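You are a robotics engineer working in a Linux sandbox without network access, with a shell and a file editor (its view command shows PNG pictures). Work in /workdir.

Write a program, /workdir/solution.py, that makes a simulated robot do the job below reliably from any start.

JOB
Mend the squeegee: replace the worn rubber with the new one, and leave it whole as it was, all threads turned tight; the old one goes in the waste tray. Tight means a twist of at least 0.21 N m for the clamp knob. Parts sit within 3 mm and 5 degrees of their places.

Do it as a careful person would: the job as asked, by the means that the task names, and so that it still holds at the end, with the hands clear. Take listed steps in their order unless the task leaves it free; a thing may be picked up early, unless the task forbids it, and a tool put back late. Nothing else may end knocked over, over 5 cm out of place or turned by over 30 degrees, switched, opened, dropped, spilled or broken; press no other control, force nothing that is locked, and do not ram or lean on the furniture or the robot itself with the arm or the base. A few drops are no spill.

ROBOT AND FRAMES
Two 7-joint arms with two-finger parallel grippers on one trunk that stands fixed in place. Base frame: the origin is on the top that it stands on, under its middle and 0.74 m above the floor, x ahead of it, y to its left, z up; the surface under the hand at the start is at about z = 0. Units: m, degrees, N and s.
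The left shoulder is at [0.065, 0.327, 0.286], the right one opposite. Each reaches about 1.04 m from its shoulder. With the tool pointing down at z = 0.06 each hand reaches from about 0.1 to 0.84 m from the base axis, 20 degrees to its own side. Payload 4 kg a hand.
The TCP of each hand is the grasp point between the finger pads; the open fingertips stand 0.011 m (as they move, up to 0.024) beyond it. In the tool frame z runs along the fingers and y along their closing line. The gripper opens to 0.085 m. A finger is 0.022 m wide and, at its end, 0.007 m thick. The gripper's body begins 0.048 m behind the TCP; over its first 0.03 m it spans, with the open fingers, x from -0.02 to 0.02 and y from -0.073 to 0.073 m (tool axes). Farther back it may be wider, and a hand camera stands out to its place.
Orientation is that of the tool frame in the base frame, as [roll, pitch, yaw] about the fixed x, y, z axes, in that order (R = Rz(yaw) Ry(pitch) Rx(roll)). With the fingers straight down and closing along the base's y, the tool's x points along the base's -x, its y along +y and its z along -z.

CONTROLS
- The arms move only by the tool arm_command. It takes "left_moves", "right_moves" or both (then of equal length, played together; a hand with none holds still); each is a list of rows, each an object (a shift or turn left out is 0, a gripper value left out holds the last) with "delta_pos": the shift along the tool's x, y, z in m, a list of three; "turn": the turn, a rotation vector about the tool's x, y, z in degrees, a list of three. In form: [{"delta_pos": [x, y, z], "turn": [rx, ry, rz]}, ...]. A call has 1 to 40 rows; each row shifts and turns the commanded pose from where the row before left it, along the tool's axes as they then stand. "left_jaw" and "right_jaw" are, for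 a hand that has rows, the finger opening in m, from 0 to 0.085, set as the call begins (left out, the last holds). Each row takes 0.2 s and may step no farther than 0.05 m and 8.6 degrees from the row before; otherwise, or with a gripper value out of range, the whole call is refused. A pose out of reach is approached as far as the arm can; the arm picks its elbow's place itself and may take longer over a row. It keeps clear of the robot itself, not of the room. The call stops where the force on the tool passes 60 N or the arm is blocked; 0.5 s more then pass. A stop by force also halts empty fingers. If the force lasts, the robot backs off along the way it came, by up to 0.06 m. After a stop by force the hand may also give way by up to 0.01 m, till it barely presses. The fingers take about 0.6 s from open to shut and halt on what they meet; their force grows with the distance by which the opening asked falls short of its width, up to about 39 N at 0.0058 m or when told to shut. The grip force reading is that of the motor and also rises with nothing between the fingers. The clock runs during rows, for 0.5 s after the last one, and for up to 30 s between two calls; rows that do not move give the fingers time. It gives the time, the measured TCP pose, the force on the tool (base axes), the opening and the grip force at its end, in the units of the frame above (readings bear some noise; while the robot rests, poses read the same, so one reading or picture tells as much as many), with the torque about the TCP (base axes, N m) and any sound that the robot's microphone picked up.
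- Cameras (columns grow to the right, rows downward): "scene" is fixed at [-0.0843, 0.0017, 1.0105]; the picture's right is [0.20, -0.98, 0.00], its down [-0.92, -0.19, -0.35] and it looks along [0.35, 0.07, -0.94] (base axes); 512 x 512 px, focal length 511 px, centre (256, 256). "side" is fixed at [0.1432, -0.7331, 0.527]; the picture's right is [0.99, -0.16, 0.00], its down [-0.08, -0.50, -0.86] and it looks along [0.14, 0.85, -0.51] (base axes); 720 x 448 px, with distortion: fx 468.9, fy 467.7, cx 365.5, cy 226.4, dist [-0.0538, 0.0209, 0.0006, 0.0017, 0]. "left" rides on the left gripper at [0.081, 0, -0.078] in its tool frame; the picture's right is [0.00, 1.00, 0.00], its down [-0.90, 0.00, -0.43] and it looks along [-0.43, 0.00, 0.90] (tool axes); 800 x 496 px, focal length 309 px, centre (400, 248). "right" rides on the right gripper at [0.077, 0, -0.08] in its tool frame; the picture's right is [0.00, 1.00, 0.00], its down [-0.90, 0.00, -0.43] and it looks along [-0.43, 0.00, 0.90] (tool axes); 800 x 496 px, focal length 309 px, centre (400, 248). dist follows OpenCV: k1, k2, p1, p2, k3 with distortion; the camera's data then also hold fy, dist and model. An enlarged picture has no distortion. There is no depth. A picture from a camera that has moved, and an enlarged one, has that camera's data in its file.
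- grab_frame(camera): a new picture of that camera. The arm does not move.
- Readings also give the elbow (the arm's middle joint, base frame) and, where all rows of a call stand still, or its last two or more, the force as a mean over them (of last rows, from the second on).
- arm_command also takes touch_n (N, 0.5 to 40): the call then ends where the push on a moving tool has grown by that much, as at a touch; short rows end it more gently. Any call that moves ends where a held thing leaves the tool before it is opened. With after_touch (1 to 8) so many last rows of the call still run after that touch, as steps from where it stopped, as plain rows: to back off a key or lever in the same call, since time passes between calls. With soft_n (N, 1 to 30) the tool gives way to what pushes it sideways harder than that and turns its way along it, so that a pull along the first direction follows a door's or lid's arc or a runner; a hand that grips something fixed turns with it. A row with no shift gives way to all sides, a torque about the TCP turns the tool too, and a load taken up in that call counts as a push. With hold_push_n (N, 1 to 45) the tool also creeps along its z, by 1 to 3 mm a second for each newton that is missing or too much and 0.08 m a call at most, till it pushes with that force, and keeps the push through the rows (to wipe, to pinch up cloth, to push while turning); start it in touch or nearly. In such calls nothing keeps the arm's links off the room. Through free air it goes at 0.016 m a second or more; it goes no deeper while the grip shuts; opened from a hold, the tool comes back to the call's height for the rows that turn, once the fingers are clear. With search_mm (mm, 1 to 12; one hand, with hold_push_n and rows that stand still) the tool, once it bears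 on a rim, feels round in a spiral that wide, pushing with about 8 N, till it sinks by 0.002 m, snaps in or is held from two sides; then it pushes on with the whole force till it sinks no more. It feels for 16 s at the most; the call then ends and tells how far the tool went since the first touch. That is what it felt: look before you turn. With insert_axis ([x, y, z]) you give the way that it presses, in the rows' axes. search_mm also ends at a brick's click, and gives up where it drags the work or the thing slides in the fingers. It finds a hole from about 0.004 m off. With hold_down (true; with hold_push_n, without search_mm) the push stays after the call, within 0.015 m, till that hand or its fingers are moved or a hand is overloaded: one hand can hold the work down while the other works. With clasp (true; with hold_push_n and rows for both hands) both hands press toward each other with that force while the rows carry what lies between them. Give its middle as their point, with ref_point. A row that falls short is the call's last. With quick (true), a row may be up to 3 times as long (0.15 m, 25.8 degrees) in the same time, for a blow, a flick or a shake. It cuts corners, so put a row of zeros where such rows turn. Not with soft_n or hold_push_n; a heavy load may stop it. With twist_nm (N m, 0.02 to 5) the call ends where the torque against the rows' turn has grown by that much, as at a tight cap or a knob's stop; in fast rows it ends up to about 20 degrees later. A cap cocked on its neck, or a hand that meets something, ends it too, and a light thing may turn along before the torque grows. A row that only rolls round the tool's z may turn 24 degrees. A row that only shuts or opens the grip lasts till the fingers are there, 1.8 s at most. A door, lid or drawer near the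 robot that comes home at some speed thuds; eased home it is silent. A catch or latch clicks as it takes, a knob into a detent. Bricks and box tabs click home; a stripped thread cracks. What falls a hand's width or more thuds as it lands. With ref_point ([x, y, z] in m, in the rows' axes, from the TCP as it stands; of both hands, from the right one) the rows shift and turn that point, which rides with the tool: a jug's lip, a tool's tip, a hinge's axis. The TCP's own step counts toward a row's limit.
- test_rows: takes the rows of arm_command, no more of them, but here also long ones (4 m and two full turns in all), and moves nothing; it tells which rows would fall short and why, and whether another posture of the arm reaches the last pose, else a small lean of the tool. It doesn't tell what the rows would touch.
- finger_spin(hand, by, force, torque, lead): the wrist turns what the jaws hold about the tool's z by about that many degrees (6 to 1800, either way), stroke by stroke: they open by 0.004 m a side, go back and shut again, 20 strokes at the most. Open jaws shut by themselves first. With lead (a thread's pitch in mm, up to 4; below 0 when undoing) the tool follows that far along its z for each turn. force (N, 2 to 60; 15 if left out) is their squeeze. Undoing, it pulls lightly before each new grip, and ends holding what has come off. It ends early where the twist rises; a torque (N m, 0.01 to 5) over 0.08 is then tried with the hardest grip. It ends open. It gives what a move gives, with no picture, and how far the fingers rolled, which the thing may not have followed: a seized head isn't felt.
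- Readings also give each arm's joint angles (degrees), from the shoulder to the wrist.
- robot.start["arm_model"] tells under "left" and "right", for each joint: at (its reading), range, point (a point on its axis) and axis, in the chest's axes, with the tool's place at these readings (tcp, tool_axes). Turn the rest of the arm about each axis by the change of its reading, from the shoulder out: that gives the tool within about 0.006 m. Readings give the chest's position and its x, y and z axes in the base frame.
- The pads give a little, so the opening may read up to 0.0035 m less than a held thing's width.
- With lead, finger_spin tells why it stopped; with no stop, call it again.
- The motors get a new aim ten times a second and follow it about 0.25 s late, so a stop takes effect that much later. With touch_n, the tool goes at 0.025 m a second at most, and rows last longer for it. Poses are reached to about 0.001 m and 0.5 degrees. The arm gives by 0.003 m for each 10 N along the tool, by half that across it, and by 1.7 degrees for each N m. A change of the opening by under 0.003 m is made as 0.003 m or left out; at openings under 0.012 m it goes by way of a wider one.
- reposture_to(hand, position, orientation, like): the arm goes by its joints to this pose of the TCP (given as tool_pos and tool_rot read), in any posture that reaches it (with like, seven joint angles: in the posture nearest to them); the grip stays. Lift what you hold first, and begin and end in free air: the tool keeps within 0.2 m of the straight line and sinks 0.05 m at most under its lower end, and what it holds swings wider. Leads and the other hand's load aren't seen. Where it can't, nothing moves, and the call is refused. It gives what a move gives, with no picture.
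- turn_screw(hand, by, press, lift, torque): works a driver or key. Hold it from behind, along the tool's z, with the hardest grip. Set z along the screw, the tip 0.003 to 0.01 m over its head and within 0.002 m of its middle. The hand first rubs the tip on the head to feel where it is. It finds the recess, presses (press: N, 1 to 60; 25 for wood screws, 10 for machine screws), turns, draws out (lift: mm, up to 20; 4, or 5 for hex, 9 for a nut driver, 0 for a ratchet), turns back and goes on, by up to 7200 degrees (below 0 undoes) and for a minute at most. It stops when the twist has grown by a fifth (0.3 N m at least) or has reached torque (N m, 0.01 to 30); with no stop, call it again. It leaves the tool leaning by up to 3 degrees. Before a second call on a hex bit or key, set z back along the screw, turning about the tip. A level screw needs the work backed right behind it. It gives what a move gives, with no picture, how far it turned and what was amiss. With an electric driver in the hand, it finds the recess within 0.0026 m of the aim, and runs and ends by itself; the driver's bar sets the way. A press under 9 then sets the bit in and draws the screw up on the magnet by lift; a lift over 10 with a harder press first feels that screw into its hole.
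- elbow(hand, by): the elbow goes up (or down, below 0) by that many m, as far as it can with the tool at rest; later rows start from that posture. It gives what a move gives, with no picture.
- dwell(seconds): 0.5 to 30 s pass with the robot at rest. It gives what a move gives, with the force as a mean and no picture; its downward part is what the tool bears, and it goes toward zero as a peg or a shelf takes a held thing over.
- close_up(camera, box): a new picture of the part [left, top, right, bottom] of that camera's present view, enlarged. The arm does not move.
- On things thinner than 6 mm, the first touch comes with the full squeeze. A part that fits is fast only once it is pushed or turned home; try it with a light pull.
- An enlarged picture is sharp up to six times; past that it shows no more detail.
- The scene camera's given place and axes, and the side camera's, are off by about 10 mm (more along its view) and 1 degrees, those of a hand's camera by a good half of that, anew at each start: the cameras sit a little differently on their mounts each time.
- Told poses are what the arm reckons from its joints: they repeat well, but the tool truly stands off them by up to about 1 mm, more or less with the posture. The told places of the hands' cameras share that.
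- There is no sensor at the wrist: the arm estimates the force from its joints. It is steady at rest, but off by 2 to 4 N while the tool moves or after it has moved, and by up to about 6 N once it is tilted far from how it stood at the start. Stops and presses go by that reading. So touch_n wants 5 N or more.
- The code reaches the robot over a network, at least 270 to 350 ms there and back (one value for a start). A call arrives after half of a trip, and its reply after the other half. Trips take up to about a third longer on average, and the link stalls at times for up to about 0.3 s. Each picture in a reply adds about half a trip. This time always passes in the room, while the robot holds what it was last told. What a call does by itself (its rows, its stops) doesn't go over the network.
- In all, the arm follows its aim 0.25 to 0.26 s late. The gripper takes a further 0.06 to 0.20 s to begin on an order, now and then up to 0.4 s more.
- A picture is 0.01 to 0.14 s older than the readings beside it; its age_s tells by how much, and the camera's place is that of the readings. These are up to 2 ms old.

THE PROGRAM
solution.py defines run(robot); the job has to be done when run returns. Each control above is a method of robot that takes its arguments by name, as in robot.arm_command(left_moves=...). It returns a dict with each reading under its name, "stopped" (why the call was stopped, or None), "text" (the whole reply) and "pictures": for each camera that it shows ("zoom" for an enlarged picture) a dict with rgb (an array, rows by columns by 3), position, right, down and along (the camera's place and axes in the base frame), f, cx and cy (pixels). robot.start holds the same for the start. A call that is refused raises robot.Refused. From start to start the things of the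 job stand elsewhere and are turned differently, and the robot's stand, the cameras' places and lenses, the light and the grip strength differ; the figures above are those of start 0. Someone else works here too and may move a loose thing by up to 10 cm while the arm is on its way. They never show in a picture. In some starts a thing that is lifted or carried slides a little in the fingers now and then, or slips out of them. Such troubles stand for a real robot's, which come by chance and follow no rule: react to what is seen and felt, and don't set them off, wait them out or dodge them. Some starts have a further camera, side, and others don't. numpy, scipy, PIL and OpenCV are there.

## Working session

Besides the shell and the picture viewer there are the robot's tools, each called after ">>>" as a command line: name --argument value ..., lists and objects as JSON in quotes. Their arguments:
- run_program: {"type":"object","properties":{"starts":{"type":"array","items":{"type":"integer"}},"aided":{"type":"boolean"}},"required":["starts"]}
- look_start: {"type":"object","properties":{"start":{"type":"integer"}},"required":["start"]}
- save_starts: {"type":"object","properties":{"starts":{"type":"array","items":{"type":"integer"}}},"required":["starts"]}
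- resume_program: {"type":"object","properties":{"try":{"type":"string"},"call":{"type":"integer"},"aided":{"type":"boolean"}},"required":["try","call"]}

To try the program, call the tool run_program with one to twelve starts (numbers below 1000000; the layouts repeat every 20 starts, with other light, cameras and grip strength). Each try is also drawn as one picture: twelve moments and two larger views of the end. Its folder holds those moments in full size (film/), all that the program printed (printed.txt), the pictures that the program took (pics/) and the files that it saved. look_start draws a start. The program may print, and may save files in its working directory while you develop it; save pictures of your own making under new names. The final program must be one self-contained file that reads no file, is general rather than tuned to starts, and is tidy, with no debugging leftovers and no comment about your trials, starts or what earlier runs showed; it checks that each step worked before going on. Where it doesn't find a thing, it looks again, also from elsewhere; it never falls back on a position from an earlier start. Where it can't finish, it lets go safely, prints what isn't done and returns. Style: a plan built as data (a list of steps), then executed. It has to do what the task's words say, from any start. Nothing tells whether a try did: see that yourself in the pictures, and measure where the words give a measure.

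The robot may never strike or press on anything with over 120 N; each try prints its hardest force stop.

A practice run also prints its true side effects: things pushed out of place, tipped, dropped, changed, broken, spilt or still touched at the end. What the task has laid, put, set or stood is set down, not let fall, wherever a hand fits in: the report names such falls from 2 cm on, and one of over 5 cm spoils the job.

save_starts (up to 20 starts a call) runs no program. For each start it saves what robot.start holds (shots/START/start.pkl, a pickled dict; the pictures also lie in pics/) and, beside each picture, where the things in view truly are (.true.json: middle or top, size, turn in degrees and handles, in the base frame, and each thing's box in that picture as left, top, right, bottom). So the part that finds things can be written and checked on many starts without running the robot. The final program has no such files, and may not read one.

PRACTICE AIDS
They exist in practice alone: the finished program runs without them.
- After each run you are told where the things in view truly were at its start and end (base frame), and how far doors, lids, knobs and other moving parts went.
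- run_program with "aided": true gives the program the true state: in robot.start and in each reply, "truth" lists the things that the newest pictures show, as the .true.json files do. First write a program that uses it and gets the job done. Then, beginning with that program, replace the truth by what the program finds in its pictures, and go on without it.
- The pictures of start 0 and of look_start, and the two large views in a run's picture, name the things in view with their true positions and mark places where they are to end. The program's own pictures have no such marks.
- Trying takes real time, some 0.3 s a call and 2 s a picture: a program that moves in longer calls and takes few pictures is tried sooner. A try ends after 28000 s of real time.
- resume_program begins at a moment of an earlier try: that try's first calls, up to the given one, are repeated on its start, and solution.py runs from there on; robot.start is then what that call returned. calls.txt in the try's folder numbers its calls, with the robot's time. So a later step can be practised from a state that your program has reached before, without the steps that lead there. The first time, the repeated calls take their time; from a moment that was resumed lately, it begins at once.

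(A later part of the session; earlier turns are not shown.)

```bash
cd /workdir && wc -l src/*.py && cat src/a_parts.py src/b_vision.py
```

```text
  170 src/a_parts.py
  338 src/b_vision.py
  192 src/c_motion.py
  464 src/d_job.py
  257 src/e_steps.py
 1421 total
"""Mend the squeegee: take it apart, swap the rubber and clamp it together again.

Lengths are in metres and angles in degrees, in the robot's base frame. The squeegee's own
frame has x along it and y from the rubber towards the holder's back wall.
"""
from collections import namedtuple
from functools import lru_cache
from itertools import product

import cv2
import numpy as np
from scipy.ndimage import gaussian_filter1d
from scipy.optimize import least_squares
from scipy.spatial import ConvexHull
from scipy.spatial.transform import Rotation

# ------------------------------------------------------------------------------------ the things

# A flat, oblong thing. Its colour is a range of log(red / green) and of log(blue / green), its
# tint is the mix of channels in which it stands out, and its fray is the width of a ragged edge.
Slab = namedtuple("Slab", "name length width thickness colour tint fray", defaults=(None, None, 0.0))

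NEW_RUBBER = Slab("new rubber", 0.2, 0.05, 0.01, ((-9, -0.42), (-9, -0.2)), (-0.5, 1, -0.5))
WORN_RUBBER = Slab("worn rubber", 0.2, 0.05, 0.01, ((-0.42, 0.03), (-9, -0.33)), (-0.5, 1, -0.5), 0.007)
BAR = Slab("clamp bar", 0.1995, 0.0565, 0.005, ((0.85, 9), (-9, 0.03)), (1, -1, 0))
TRAY = Slab("waste tray", 0.26, 0.13, 0.03, ((0.65, 9), (-0.1, 9)), (1, -1, 0))
FIXTURE = Slab("fixture", 0.3, 0.115, 0.02, ((-9, -0.06), (0.16, 9)))
KNOB = Slab("knob", 0.032, 0.032, 0.021)
REST = Slab("rest", 0.17, 0.07, 0.014)
BLOCK = Slab("block on the bar", 0.045, 0.016, 0.016)
BRASS = (0.03, 0.6), (-9, -0.58)

# How a part is gripped: its width there, the opening on the way in, how far the fingertips go
# below its top and how far off its middle they take it.
Grip = namedtuple("Grip", "width opening depth aside")

KNOB_GRIP = Grip(0.031, 0.046, 0.0125, 0.0)
BAR_GRIP = Grip(0.014, 0.04, -0.002, 0.008)
RUBBER_GRIP = Grip(0.048, 0.066, 0.009, 0.008)

STUD_X, STUD_Y, STUD_TOP, STUD_RADIUS, STUD_TIP_RADIUS = 0.066, 0.008, 0.049, 0.003, 0.00205
FIXTURE_Y = -0.011
SLOT_Y, SLOT_TOP = -0.0303, 0.03
BAR_Y, BAR_TOP = -0.006, 0.0345
KNOB_TOP, KNOB_LOOSE_TOP, KNOB_HEAD, RING_RADIUS = 0.055, 0.0615, 0.012, 0.00445
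THREAD_PITCH, THREAD_ANGLE, TIGHT_NM = 0.001, 2160, 0.21
TRAY_FLOOR = 0.004

# The fixture with the bare holder as boxes: x, y, top, length and width.
FIXTURE_BOXES = ((0, FIXTURE_Y, 0.031, FIXTURE.length, FIXTURE.width), (0, FIXTURE_Y, 0.01, 0.35, 0.03),
                 (0, 0.03, 0.04, 0.2, 0.01), (-STUD_X, STUD_Y, STUD_TOP, 0.004, 0.004),
                 (STUD_X, STUD_Y, STUD_TOP, 0.004, 0.004))

UP = np.array([0.0, 0.0, 1.0])


class Trouble(Exception):
    """A step did not work."""


def unit(angle):
    return np.array([np.cos(np.radians(angle)), np.sin(np.radians(angle)), 0.0])


def heading(vector):
    return np.degrees(np.arctan2(vector[1], vector[0]))


def wrap(angle, period=360):
    return (angle + period / 2) % period - period / 2


def at(point, z):
    return np.array([point[0], point[1], z])


def apart(a, b):
    """The level distance between two points."""
    return np.hypot(a[0] - b[0], a[1] - b[1])


@lru_cache(maxsize=4096)
def rotation(yaw, pitch, roll):
    return Rotation.from_euler("ZXY", [yaw, roll, pitch], degrees=True).as_matrix()


class Place(namedtuple("Place", "p yaw pitch roll", defaults=(0.0, 0.0))):
    """A point, a heading and the slopes along and across that heading.

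    For a thing, the point is the middle of its top and x runs along it. For a tool, the point is
    the TCP, x is the way its camera looks and z runs up the fingers. The yaw is not wrapped, so
    it also tells how far the wrist is wound.
    """

    @classmethod
    def of(cls, p, axes, near_yaw):
        yaw, roll, pitch = Rotation.from_matrix(axes).as_euler("ZXY", degrees=True)
        return cls(p, near_yaw + wrap(yaw - near_yaw), pitch, roll)

    @property
    def axes(self):
        return rotation(self.yaw, self.pitch, self.roll)

    @property
    def slope(self):
        return np.degrees(np.arccos(np.clip(self.axes[2, 2], -1, 1)))

    def point(self, x, y, z=0.0):
        return self.p + self.axes @ [x, y, z]

    def points(self, local):
        return self.p + local @ self.axes.T

    def local(self, points):
        return (points - self.p) @ self.axes

    def carrying(self, inner):
        """The place of something that is given in this frame."""
        return Place.of(self.point(*inner.p), self.axes @ inner.axes, self.yaw + inner.yaw)

    def inverse(self):
        return Place.of(-self.p @ self.axes, self.axes.T, -self.yaw)

    def headed(self, yaw):
        """The same oblong, described from the end whose heading is nearest to this one."""
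        halves = round((yaw - self.yaw) / 180)
        sign = -1 if halves % 2 else 1
        return Place(self.p, self.yaw + 180 * halves, sign * self.pitch, sign * self.roll)

    def shifted(self, shift):
        return self._replace(p=self.p + shift)

    def backed(self, distance):
        return self._replace(p=self.point(0, 0, distance))

    def turned(self, angle):
        return self._replace(yaw=self.yaw + angle)

    def raised(self, z):
        return self._replace(p=at(self.p, max(self.p[2], z)))

    def angle_to(self, other):
        return np.linalg.norm(np.subtract(self[1:], other[1:]))

    def near(self, other, distance, angle):
        return np.linalg.norm(self.p - other.p) < distance and self.angle_to(other) < angle

    def way_to(self, other, step, turn):
        """Places on the straight way to another, no farther apart than a step and a turn."""
        count = int(max(np.linalg.norm(other.p - self.p) / step, self.angle_to(other) / turn)) + 1
        return [Place(*[old + (new - old) * index / count for old, new in zip(self, other)])
                for index in range(1, count + 1)]


class Box(namedtuple("Box", "place length width")):
    """An oblong block that reaches from the bench up to its place."""

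    @property
    def corners(self):
        return self.place.points(np.array(list(product((-0.5, 0.5), (-0.5, 0.5), (0,)))) * [self.length, self.width, 0])

    def gap(self, points):
        """How far points lie beside it."""
        beyond = np.abs(self.place.local(points)[..., :2]) - [self.length / 2, self.width / 2]
        return np.linalg.norm(np.maximum(beyond, 0), axis=-1)


def headroom(points, boxes, margin):
    """How high points are over the bench and over the boxes that come within a margin of them."""
    return points[..., 2] - np.max([(box.gap(points) < margin) * box.place.p[2] for box in boxes], axis=0)

# ---------------------------------------------------------------------------------------- seeing

# How freely a fit may depart from its guess in x, y, z, yaw, pitch and roll.
LEVEL = np.array([1, 1, 2e-6, 1e3, 2e-3, 2e-3])
HELD = np.array([1, 1, 0.02, 1e3, 10, 2e-3])
FREE = np.array([1, 1, 0.02, 1e3, 10, 10])


def fingertip(opening):
    """How far the fingertips stand beyond the TCP."""
    return np.sqrt(0.057 ** 2 - (opening / 2 - 0.006) ** 2) - 0.033


class View:
    """A picture with its camera; for a hand's camera also the tool's pose and opening."""

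    def __init__(self, picture, correction=np.zeros(6)):
        self.rgb = picture["rgb"].astype(np.float32)
        self.focal = picture["f"]
        self.centre = np.array([picture["cx"], picture["cy"]]) - 0.5
        told = np.array([picture["right"], picture["down"], picture["along"]]).T
        self.told = Rotation.from_matrix(told).as_matrix(), np.array(picture["position"])
        self.tool = None
        self.correct(correction)

    def correct(self, correction):
        """Turn and shift the camera on its mount."""
        axes, eye = self.told
        self.axes = axes @ Rotation.from_rotvec(correction[:3]).as_matrix()
        self.eye = eye + axes @ correction[3:]

    def pixel(self, points):
        seen = (points - self.eye) @ self.axes
        return self.centre + self.focal * seen[..., :2] / np.maximum(seen[..., 2:], 1e-3)

    def ray(self, pixels):
        slope = (pixels - self.centre) / self.focal
        return np.concatenate([slope, np.ones_like(slope[..., :1])], -1) @ self.axes.T

    def on_level(self, pixels, z):
        ray = self.ray(pixels)
        return self.eye + ray * (z - self.eye[2]) / np.minimum(ray[..., 2:], -0.05)

    def relevel(self, points, z):
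        """Where the lines of sight to these points meet another level."""
        return self.on_level(self.pixel(points), z)

    def sample(self, points):
        pixels = self.pixel(points).astype(np.float32)
        return cv2.remap(self.rgb, pixels[..., 0], pixels[..., 1], cv2.INTER_LINEAR)

    def shows(self, points):
        """Which points lie in the picture and not behind the fingers."""
        pixels = self.pixel(points)
        shown = np.all((pixels > 2) & (pixels < np.array(self.rgb.shape[1::-1]) - 3), axis=-1)
        if self.tool:
            pose, opening = self.tool
            eye, points = pose.local(self.eye), pose.local(points)
            for face in (-0.013, 0.013):
                share = (face - eye[0]) / np.maximum(points[..., 0] - eye[0], 1e-6)
                _, y, z = np.moveaxis(eye + share[..., None] * (points - eye), -1, 0)
                solid = ((np.abs(y) > opening / 2 - 0.002) | (z > 0.044)) & (np.abs(y) < 0.08)
                shown &= ~((share < 1.02) & solid & (z > -fingertip(opening) - 0.004))
        return shown

    def mask(self, colour):
        return has_colour(cv2.GaussianBlur(self.rgb, (0, 0), 0.8), colour)


def has_colour(rgb, colour):
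    logs = np.log(rgb + 4)
    (red_low, red_high), (blue_low, blue_high) = colour
    red, blue = logs[..., 0] - logs[..., 1], logs[..., 2] - logs[..., 1]
    return (red > red_low) & (red < red_high) & (blue > blue_low) & (blue < blue_high)


def lattice(place, half_length, half_width, spacing):
    x = np.arange(-half_length, half_length + spacing / 2, spacing)
    y = np.arange(-half_width, half_width + spacing / 2, spacing)
    return place.points(np.stack(np.broadcast_arrays(x[None, :], y[:, None], 0.0), axis=-1))


def edge_offsets(view, points, normals, reach, tint):
    """Where along each normal the tint falls most steeply, and how steeply."""
    steps = np.linspace(-1, 1, 41) * np.reshape(reach, (-1, 1))
    profile = view.sample(points[:, None] + normals[:, None] * steps[..., None]) @ np.array(tint, float)
    fall = -gaussian_filter1d(np.maximum(profile, 0), 2.0, axis=1, order=1, mode="nearest")
    peak = fall.argmax(axis=1)[:, None]
    weight = np.maximum(fall - 0.5 * fall.max(axis=1, keepdims=True), 0) * (np.abs(np.arange(41) - peak) <= 6)
    return (weight * steps).sum(axis=1) / (weight.sum(axis=1) + 1e-9), fall.max(axis=1)


def blobs(view, slab, level, join=0.004):
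    """Patches of a slab's colour as (place, length, width), supposing that they lie at this level."""
    size = 2 * int(join * view.focal / (view.eye[2] - level) / 2) + 1
    mask = cv2.morphologyEx(view.mask(slab.colour).astype(np.uint8), cv2.MORPH_OPEN, np.ones((2, 2), np.uint8))
    mask = cv2.morphologyEx(mask, cv2.MORPH_CLOSE, np.ones((size, size), np.uint8))
    found = []
    for contour in cv2.findContours(mask, cv2.RETR_EXTERNAL, cv2.CHAIN_APPROX_NONE)[0]:
        if len(contour) < 30:
            continue
        outline = view.on_level(contour[:, 0] - 0.5, level)[:, :2].astype(np.float32)
        middle, sides, angle = cv2.minAreaRect(outline)
        if min(sides) > 0.015 and max(sides) > 0.04:
            found.append((Place(at(middle, level), angle + 90 * (sides[1] > sides[0])), max(sides), min(sides)))
    return found


def slab_outline(slab):
    """Points round a slab's top, their normals and their sides: front, one end, back, other end."""
    along, across = np.linspace(-0.46, 0.46, 40) * slab.length, np.linspace(-0.36, 0.36, 16) * slab.width
    outline, normals, sides = [], [], []
    for sign, y in ((-1, slab.fray - slab.width / 2), (1, slab.width / 2)):
        outline += [(x, y, 0) for x in along] + [(sign * slab.length / 2, y, 0) for y in across]
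        normals += [(0, sign, 0)] * len(along) + [(sign, 0, 0)] * len(across)
        sides += [1 + sign] * len(along) + [2 + sign] * len(across)
    return np.array(outline), np.array(normals, float), np.array(sides)


def fit_slab(views, slab, guess, leeway):
    """Fit the outline of a slab's top to some views; None unless the outline is really there."""
    outline, normals, sides = slab_outline(slab)
    frayed = (sides == 0) & (slab.fray > 0)
    start, place = np.hstack(guess), guess

    for reach in (0.012, 0.005, 0.002):
        points, outward = place.points(outline), normals @ place.axes.T
        shown, used, eyes, rays = np.zeros(4), [], [], []
        for view in views:
            offsets, steepness = edge_offsets(view, points, outward, np.maximum(reach, 0.8 * slab.fray * frayed), slab.tint)
            visible = view.shows(points)
            clear = np.flatnonzero(visible & (steepness > 0.3))
            shown += np.bincount(sides[visible], minlength=4)
            used += list(clear)
            eyes += [view.eye] * len(clear)
            rays += list(view.ray(view.pixel(points + outward * offsets[:, None]))[clear])
        if len(used) < 25:
            return None
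        used, eyes, rays = np.array(used), np.array(eyes), np.array(rays)

        def misses(values):
            trial = Place(values[:3], *values[3:])
            starts, ways = trial.local(eyes), rays @ trial.axes
            hits = starts - ways * (starts[:, 2:] / ways[:, 2:])
            return ((hits - outline[used]) * normals[used]).sum(axis=1) * np.where(frayed[used], 0.12, 1)

        fit = least_squares(lambda values: np.r_[misses(values), (values - start) / leeway * 2e-4] * 8 / reach,
                            np.hstack(place), loss="cauchy", x_scale=[1e-3] * 3 + [0.5] * 3, max_nfev=40)
        place = Place(fit.x[:3], *fit.x[3:])

    good = np.abs(misses(fit.x)) < max(0.0006, 0.7 * np.linalg.norm(place.p - views[0].eye) / views[0].focal)
    counts = np.bincount(sides[used][good], minlength=4)
    whole = min(counts[0], counts[2]) >= 8 and max(counts[1], counts[3]) >= 7 and np.all(counts >= 0.4 * shown - 2)
    return place if whole and counts.sum() > 0.62 * shown.sum() else None


def rough_slabs(view, slab, level):
    """Patches of about a slab's size, of which a part may be hidden."""
    return [place for place, length, width in blobs(view, slab, level)
            if 0.55 < length / slab.length < 1.35 and 0.6 < width / slab.width < 1.45]


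def find_slab(view, slab, last):
    """A slab near where it last was, however it lies now; or None."""
    guesses, level = [last], last.p[2]
    for rough, length, _ in sorted(blobs(view, slab, level), key=lambda blob: apart(blob[0].p, last.p)):
        rough, height = rough.headed(last.yaw), view.eye[2] - (view.eye[2] - level) * slab.length / length
        if -0.01 < height < 0.09:
            guesses.append(Place(view.relevel(rough.p, height), rough.yaw))
        guesses += [Place(rough.point(end * (slab.length - length) / 2, 0), rough.yaw) for end in (-1, 1)]
    for roll, guess in product((0,) if slab is TRAY else (0, -30, 30), guesses):
        place = fit_slab([view], slab, guess._replace(roll=guess.roll + roll), LEVEL if slab is TRAY else FREE)
        if place and -0.005 < place.p[2] < 0.08 and place.slope < 50 and apart(place.p, last.p) < 0.15:
            return place
    return None


def bar_heading(view, bar):
    """The bar's place, headed so that its holes lie on the side of its y."""
    dips = []
    for side in (1, -1):
        spots = np.array([[bar.point(end * x, side * (STUD_Y - BAR_Y)) for x in (STUD_X, 0.085)] for end in (-1, 1)])
        redness = view.sample(spots) @ np.array(BAR.tint, float)
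        dips.append(((1 - redness[:, 0] / np.maximum(redness[:, 1], 1)) * view.shows(spots).all(axis=1)).max())
    return bar if dips[0] > dips[1] else bar.headed(bar.yaw + 180)


def fit_circle(view, centre, radius, reach, tint):
    """The middle and radius of a bright disc, and the part of its rim that was seen."""
    normals = np.array([unit(angle) for angle in np.arange(0, 360, 7.5)])
    for _ in range(2):
        offsets, steepness = edge_offsets(view, centre + normals * radius, normals, reach, tint)
        fit = least_squares(lambda v: (normals[:, :2] @ v[:2] + v[2] - offsets) / 1e-4, np.zeros(3),
                            loss="cauchy", x_scale=1e-3)
        centre = centre + at(fit.x, 0)
    return centre, radius + fit.x[2], np.mean((np.abs(fit.fun) < 3) & (steepness > 0.3))


def annulus(inner, outer, spacing):
    half = int(outer / spacing) + 1
    radii = np.hypot(*np.mgrid[-half:half + 1, -half:half + 1]) * spacing
    kernel = ((radii >= inner) & (radii < outer)).astype(np.float32)
    return kernel / kernel.sum()


def find_rings(view, near, reach):
    """The brass rings of upright knobs whose tops are about level with a point, the clearest first."""
    spacing = 0.0004 if reach < 0.06 else 0.0007
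    points = lattice(Place(near, 0), reach + 0.012, reach + 0.012, spacing)
    rgb = view.sample(points)
    brass = rgb[..., :2].min(axis=-1) - rgb[..., 2]
    ring, head = annulus(0.0032, 0.0044, spacing), annulus(0.0062, 0.0108, spacing)
    score = cv2.filter2D(brass, -1, ring) - 2 * cv2.filter2D(np.abs(brass), -1, head)
    score[cv2.filter2D(rgb[..., 0], -1, ring) < 1.4 * cv2.filter2D(rgb[..., 0], -1, head)] = 0
    found = []
    while score.max() > 5 and len(found) < 4:
        peak = points[np.unravel_index(score.argmax(), score.shape)]
        score[np.linalg.norm(points - peak, axis=-1) < 0.015] = 0
        centre, radius, seen = fit_circle(view, peak, RING_RADIUS, 0.0014, (0.6, 0.4, 0))
        if seen > 0.6 and abs(radius - RING_RADIUS) < 0.0007:
            found.append(centre)
    return found


def patches(mask, size):
    """The convex patches of a mask that are wider than a size, as (middle, area), in cells."""
    mask = cv2.morphologyEx(mask.astype(np.uint8), cv2.MORPH_OPEN, np.ones((size, size), np.uint8))
    contours = cv2.findContours(mask, cv2.RETR_EXTERNAL, cv2.CHAIN_APPROX_NONE)[0]
    moments = [cv2.moments(cv2.convexHull(contour)) for contour in contours]
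    return [(np.array([each["m10"], each["m01"]]) / each["m00"], each["m00"]) for each in moments if each["m00"]]


def find_hubs(view, near, reach):
    """Knobs that show their brass hub, as the middles of head and hub, about level with a point."""
    spacing, half = 0.0005, reach + 0.03
    points = lattice(Place(near, 0), half, half, spacing)
    rgb, shown = cv2.GaussianBlur(view.sample(points), (0, 0), 1.0), view.shows(points)
    brass = has_colour(rgb, BRASS) & shown
    found = []
    for hub, hub_area in patches(brass, 5):
        if not 25e-6 < hub_area * spacing ** 2 < 400e-6:
            continue
        distance = np.linalg.norm(points - points[0, 0] - at(hub * spacing, 0), axis=-1)
        dark = rgb.max(axis=-1) < 0.5 * np.median(rgb[..., 0][brass & (distance < 0.008)])
        dark &= has_colour(rgb, ((-0.3, 0.3), (-0.4, 0.25))) & shown & (distance < 0.032)
        head, head_area = max(patches(dark, 7), key=lambda patch: patch[1], default=(None, 0))
        if 250e-6 < head_area * spacing ** 2 < 1600e-6:
            found.append([points[0, 0] + at(middle * spacing, 0) for middle in (head, hub)])
    return found


def crossing(views, points):
    """Where the lines of sight of two views to their points meet, and by how much they miss."""
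    first, second = [point - view.eye for view, point in zip(views, points)]
    lengths = np.linalg.lstsq(np.c_[first, -second], views[1].eye - views[0].eye, rcond=None)[0]
    one, other = views[0].eye + first * lengths[0], views[1].eye + second * lengths[1]
    return (one + other) / 2, np.linalg.norm(one - other)


def find_knobs(views, near, reach):
    """The knobs near a point that two views agree on: upright, on their side or upside down."""
    found = []
    for pair in product(*[find_hubs(view, near, reach) for view in views]):
        (head, miss), (hub, _) = [crossing(views, points) for points in zip(*pair)]
        if miss < 0.004 and -0.002 < head[2] < 0.08 and np.linalg.norm(hub - head) < 0.022:
            offset = np.mean([view.relevel(seen[1], head[2]) - view.relevel(seen[0], head[2])
                              for view, seen in zip(views, pair)], axis=0)
            found.append(Place(head, heading(-offset), 180 if hub[2] - head[2] > 0.007 else 90).backed(KNOB_HEAD / 2))
    levels = (near[2], KNOB.thickness, 0.045, KNOB_LOOSE_TOP)
    for rings in product(*[[ring for z in levels for ring in find_rings(view, at(near, z), reach)] for view in views]):
        top, miss = crossing(views, rings)
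        if miss < 0.0015 and 0.015 < top[2] < 0.08 and all(apart(top, other.p) > 0.015 for other in found):
            found.append(Place(top, 0.0))
    return found


def find_stud(view, near, reach=0.003):
    """The bright tip of a stud, or None."""
    spacing = 0.0002
    points = lattice(Place(near, 0), reach + 0.004, reach + 0.004, spacing)
    grey = view.sample(points)[..., 1]
    rim = annulus(STUD_TIP_RADIUS + 0.0001, STUD_TIP_RADIUS + 0.0008, spacing)
    tip = cv2.filter2D(grey, -1, annulus(0, STUD_TIP_RADIUS - 0.0003, spacing))
    rows, columns = np.indices(rim.shape) - len(rim) // 2
    quarters = [rim * (np.cos(np.arctan2(rows, columns) - angle) > 0.7) for angle in np.arange(8) * np.pi / 4]
    contrast = np.array([tip - cv2.filter2D(grey, -1, quarter / quarter.sum()) for quarter in quarters])
    score = (0.2 * contrast.mean(axis=0) + contrast.min(axis=0)) * (np.linalg.norm(points - near, axis=-1) < reach)
    if score.max() < 3:
        return None
    peak = points[np.unravel_index(score.argmax(), score.shape)]
    centre, radius, seen = fit_circle(view, peak, STUD_TIP_RADIUS, 0.0008, (0, 1, 0))
    return centre if seen > 0.6 and abs(radius - STUD_TIP_RADIUS) < 0.0005 else None


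def find_stud_over_bar(view, near):
    """The end of a stud against the red of the bar, or None."""
    spacing = 0.0002
    points = lattice(Place(near, 0), 0.008, 0.008, spacing)
    red = has_colour(view.sample(points), BAR.colour).astype(np.float32)
    rim, end = annulus(STUD_RADIUS, STUD_RADIUS + 0.0005, spacing), annulus(0, STUD_RADIUS, spacing)
    score = (cv2.filter2D(red, -1, rim) - 4 * cv2.filter2D(red, -1, end)) * (np.linalg.norm(points - near, axis=-1) < 0.004)
    return points[np.unravel_index(score.argmax(), score.shape)] if score.max() > 0.35 else None


def holder_from(ends):
    """The squeegee's frame, from the two knobs or studs in the order of its x."""
    yaw = heading(ends[1] - ends[0])
    return Place(at((ends[0] + ends[1]) / 2 - STUD_Y * unit(yaw + 90), 0), yaw)


def find_fixture(view):
    """The squeegee's frame, roughly: a blue oblong round a red bar, the rubber at its front."""
    for place, length, width in blobs(view, FIXTURE, FIXTURE.thickness, join=0.012):
        if not (0.22 < length < 0.33 and 0.085 < width < 0.145):
            continue
        for bar, bar_length, _ in blobs(view, BAR._replace(colour=((0.85, 9), (-9, 9))), BAR_TOP):
            if apart(bar.p, place.p) < 0.04 and 0.17 < bar_length < 0.23:
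                points = lattice(bar, 0.09, 0.05, 0.002)
                worn = has_colour(view.sample(points), WORN_RUBBER.colour)
                if worn.sum() > 20:
                    yaw = bar.yaw + 180 * (bar.local(points[worn])[:, 1].mean() > 0)
                    return Place(at(bar.p - BAR_Y * unit(yaw + 90), 0), wrap(yaw))
    return None


def solve_mount(sightings, knobs):
    """The correction of a camera's mount that makes all its sightings of the two knobs agree."""
    def misses(values):
        errors = []
        for view, index, pixel in sightings:
            view.correct(values[:6])
            errors += list(view.on_level(pixel, KNOB_TOP)[:2] - values[6:].reshape(2, 2)[index])
        return np.r_[np.array(errors) / 0.0004, values[:3] / 0.007, values[3:6] / [0.005, 0.005, 0.008]]

    fit = least_squares(misses, np.r_[np.zeros(6), knobs[0][:2], knobs[1][:2]], x_scale=1e-3)
    return fit.x[:6], [at(xy, KNOB_TOP) for xy in fit.x[6:].reshape(2, 2)], np.abs(fit.fun[:-6]).max() * 0.0004
```

```bash
cd /workdir && cat src/c_motion.py
```

```text
# ---------------------------------------------------------------------------------------- moving

SHOULDER, WRIST_LENGTH = np.array([0.065, 0.327, 0.286]), 0.3095
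PERCH_RADIUS, PERCH_Z, TRAVEL_Z = 0.33, 0.36, 0.11
POSTURE = 5, 0, 90, 0, 85, 60  # the joints after the first, at a perch
STROKE = 120
STILL = {"delta_pos": [0.0, 0.0, 0.0]}
FLIP = np.diag([-1.0, 1.0, -1.0])  # between the robot's tool axes and those of a Place

# Outer points of the hand's camera, the gripper's body and the wrist.
GRIPPER = np.array([(x, side * y, z) for side in (-1, 1) for x, y, z in (
    (-0.1, 0.025, 0.06), (-0.02, 0.073, 0.048), (0.02, 0.073, 0.048), (0.038, 0.02, 0.085),
    (0.045, 0.03, 0.2), (0.045, 0.03, 0.35))])


class Hand:
    """One arm with its gripper and camera. Every move starts from the measured pose."""

    def __init__(self, robot, name):
        self.robot, self.name = robot, name
        self.side = 1 if name == "left" else -1
        self.shoulder = SHOULDER * [1, self.side, 1]
        self.pose = Place(None, 360.0 * self.side * (robot.start[f"{name}_joint angles"][6] < 0))
        self.correction = np.zeros(6)
        self.perched = False
        self.idle_twists = [0.0]
        self.read(robot.start)
        view = View(robot.start["pictures"][name])
        self.lens = view.focal, np.array(view.rgb.shape[1::-1])
        self.mount = self.pose.local(view.eye), self.pose.axes.T @ view.axes

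    def read(self, reply):
        """Note the readings of a reply; returns why its call was stopped, if it was."""
        axes = Rotation.from_euler("xyz", reply[f"{self.name}_tool_rot"], degrees=True).as_matrix()
        self.pose = Place.of(np.array(reply[f"{self.name}_tool_pos"]), axes @ FLIP, self.pose.yaw)
        self.opening = reply[f"{self.name}_grip_width"]
        self.twist = reply[f"{self.name}_ft_torque"][2]
        return reply.get("stopped")

    def look(self, around=None, margin=0.03):
        """A view from this hand's camera, enlarged round some points if they are given."""
        if around is None:
            picture = self.robot.grab_frame(camera=self.name)["pictures"][self.name]
        else:
            picture = self.robot.close_up(camera=self.name, box=self.box(around, margin))["pictures"]["zoom"]
        view = View(picture, self.correction)
        axes = view.told[0] @ self.mount[1].T
        self.pose = Place.of(view.told[1] - axes @ self.mount[0], axes, self.pose.yaw)
        view.tool = self.pose, self.opening
        return view

    def box(self, points, margin):
        """The part of the picture that holds these points and a margin round them."""
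        focal, size = self.lens
        seen = (self.pose.local(np.atleast_2d(points)) - self.mount[0]) @ self.mount[1]
        seen = Rotation.from_rotvec(-self.correction[:3]).apply(seen - self.correction[3:])
        depth = np.maximum(seen[:, 2:], 0.05)
        pixels = np.clip(size / 2 + focal * seen[:, :2] / depth, 42, size - 42)
        border = np.maximum(focal * margin / depth, 42)
        corners = np.r_[np.maximum((pixels - border).min(axis=0), 0), np.minimum((pixels + border).max(axis=0), size)]
        return [int(value) for value in corners]

    def bearing(self, point):
        return heading(point - self.shoulder)

    def strain(self, pose):
        """How awkward a pose is for this arm; infinite where it is surely out of reach."""
        wrist = pose.point(0, 0, WRIST_LENGTH)
        stretch = np.linalg.norm(wrist - self.shoulder)
        wind = self.side * (pose.yaw - self.bearing(wrist)) - 180
        if not (0.245 < stretch < 0.73 and -190 < wind < 160):
            return np.inf
        return (max(0.3 - stretch, stretch - 0.68, 0) / 0.02) ** 2 + (max(-135 - wind, wind - 80, 0) / 25) ** 2

    def perch(self, bearing):
        """A pose high over everything, on a circle round the shoulder."""
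        return Place(at(self.shoulder + PERCH_RADIUS * unit(bearing), PERCH_Z), bearing + self.side * 120)

    def arc(self, first, last):
        return [self.perch(bearing) for bearing in np.linspace(first, last, int(abs(last - first) / 40) + 2)]

    def route(self, start, goal, perched):
        """The poses on the way to a goal: up, across and down."""
        if perched:
            return self.arc(self.bearing(start.p), self.bearing(goal.p)) + [goal.raised(TRAVEL_Z), goal]
        if goal._replace(p=at(goal.p, start.p[2])).near(start, 0.008, 8):
            return [goal]
        return [start.raised(TRAVEL_Z), goal.raised(TRAVEL_Z), goal]

    def rows(self, poses, step, turn=7.5):
        way = [self.pose]
        for pose in poses:
            way += way[-1].way_to(pose, step, turn)
        return [{"delta_pos": (FLIP @ old.local(new.p)).tolist(),
                 "turn": (FLIP @ Rotation.from_matrix(old.axes.T @ new.axes).as_rotvec(degrees=True)).tolist()}
                for old, new in zip(way, way[1:])]

    def can_reach(self, goals):
        """Whether the arm can visit these poses one after the other."""
        poses = [self.pose]
        for goal in goals:
            poses += self.route(poses[-1], goal, self.perched and len(poses) == 1)
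        poses = [pose for last, pose in zip(poses, poses[1:]) if not pose.near(last, 0.002, 1)]
        try:
            reply = self.robot.test_rows(**{f"{self.name}_moves": self.rows(poses, 1.0, 90) or [STILL]})
        except self.robot.Refused:
            return False
        return "fall short" not in reply["text"]

    def play(self, rows, jaw=None, **options):
        """Run rows; returns why they were stopped, if they were."""
        options[f"{self.name}_moves"] = rows
        if jaw is not None:
            options[f"{self.name}_jaw"] = jaw
        stopped = self.read(self.robot.arm_command(**options))
        if stopped and "left the tool" in stopped:
            self.opening = 0.0
            raise Trouble("what the hand held has slipped out")
        return stopped

    def play_through(self, rows, jaw=None):
        """Run rows that nothing should stop, in calls that turn by less than half a turn."""
        for first in range(0, len(rows), 22):
            stopped = self.play(rows[first:first + 22], None if first else jaw)
            if stopped:
                raise Trouble(stopped)

    def move(self, *poses, step=0.04, rests=1, jaw=None):
        self.play_through(self.rows(poses, step) + [STILL] * rests, jaw)
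        if not self.pose.near(poses[-1], 0.015, 5):
            raise Trouble(f"the {self.name} hand fell short of its goal")

    def settle(self, pose):
        """Move to a pose as exactly as the arm can."""
        for _ in range(2):
            if not self.pose.near(pose, 0.0005, 0.4):
                self.move(pose, step=0.02, rests=3)

    def travel(self, goal, jaw=None):
        poses, self.perched = self.route(self.pose, goal, self.perched), False
        for pose in poses:
            if not self.pose.near(pose, 0.004, 1):
                self.move(pose, jaw=jaw)
        if jaw is not None and abs(self.opening - jaw) > 0.003:
            self.set_jaw(jaw)

    def straighten(self):
        """From high over the bench, take the nearest perch with the elbow up and the wrist unwound."""
        bearing = self.bearing(self.pose.p)
        pose = self.perch(bearing)
        reply = self.robot.reposture_to(hand=self.name, position=pose.p.tolist(), like=[-self.side * bearing, *POSTURE],
                                        orientation=[180, 0, wrap(pose.yaw + 180)])
        self.pose, self.perched = pose, True
        self.read(reply)

    def retire(self, bearing):
        """Go up and out of the way."""
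        poses = [] if self.perched else [self.pose.raised(TRAVEL_Z)]
        for pose in poses + self.arc(self.bearing(self.pose.p), bearing):
            if not self.pose.near(pose, 0.01, 3):
                self.play_through(self.rows([pose], 0.045) + [STILL])
        self.perched = True

    def lower(self, pose, force, step):
        """Go down to a pose till something bears; returns the distance that is left."""
        left = np.linalg.norm(self.pose.p - pose.p)
        for _ in range(4):
            self.play(self.rows([pose], step)[:40], touch_n=force)
            before, left = left, np.linalg.norm(self.pose.p - pose.p)
            if left < 0.006 or before - left < 0.001:
                break
        return left

    def set_jaw(self, opening):
        self.play([STILL], opening)

    def roll(self, angle, jaw=None, rise=0.0):
        """Turn about the tool's axis; a positive angle undoes a thread."""
        count = int(abs(angle) / 24.001) + 1
        rows = [{"delta_pos": [0.0, 0.0, -rise / count], "turn": [0.0, 0.0, -angle / count]}] * count
        self.play_through([STILL] * (jaw is not None) + rows, jaw)

    def stroke(self, angle):
        """Shut on a knob, turn it along its thread, open and go back; returns the twist that was felt."""
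        self.roll(angle, 0.0, THREAD_PITCH * angle / 360)
        twist, width = self.twist, self.opening
        self.roll(-angle, KNOB_GRIP.opening - 0.004)
        if abs(width - KNOB_GRIP.width) > 0.005:
            raise Trouble("the fingers missed the knob")
        return twist
```

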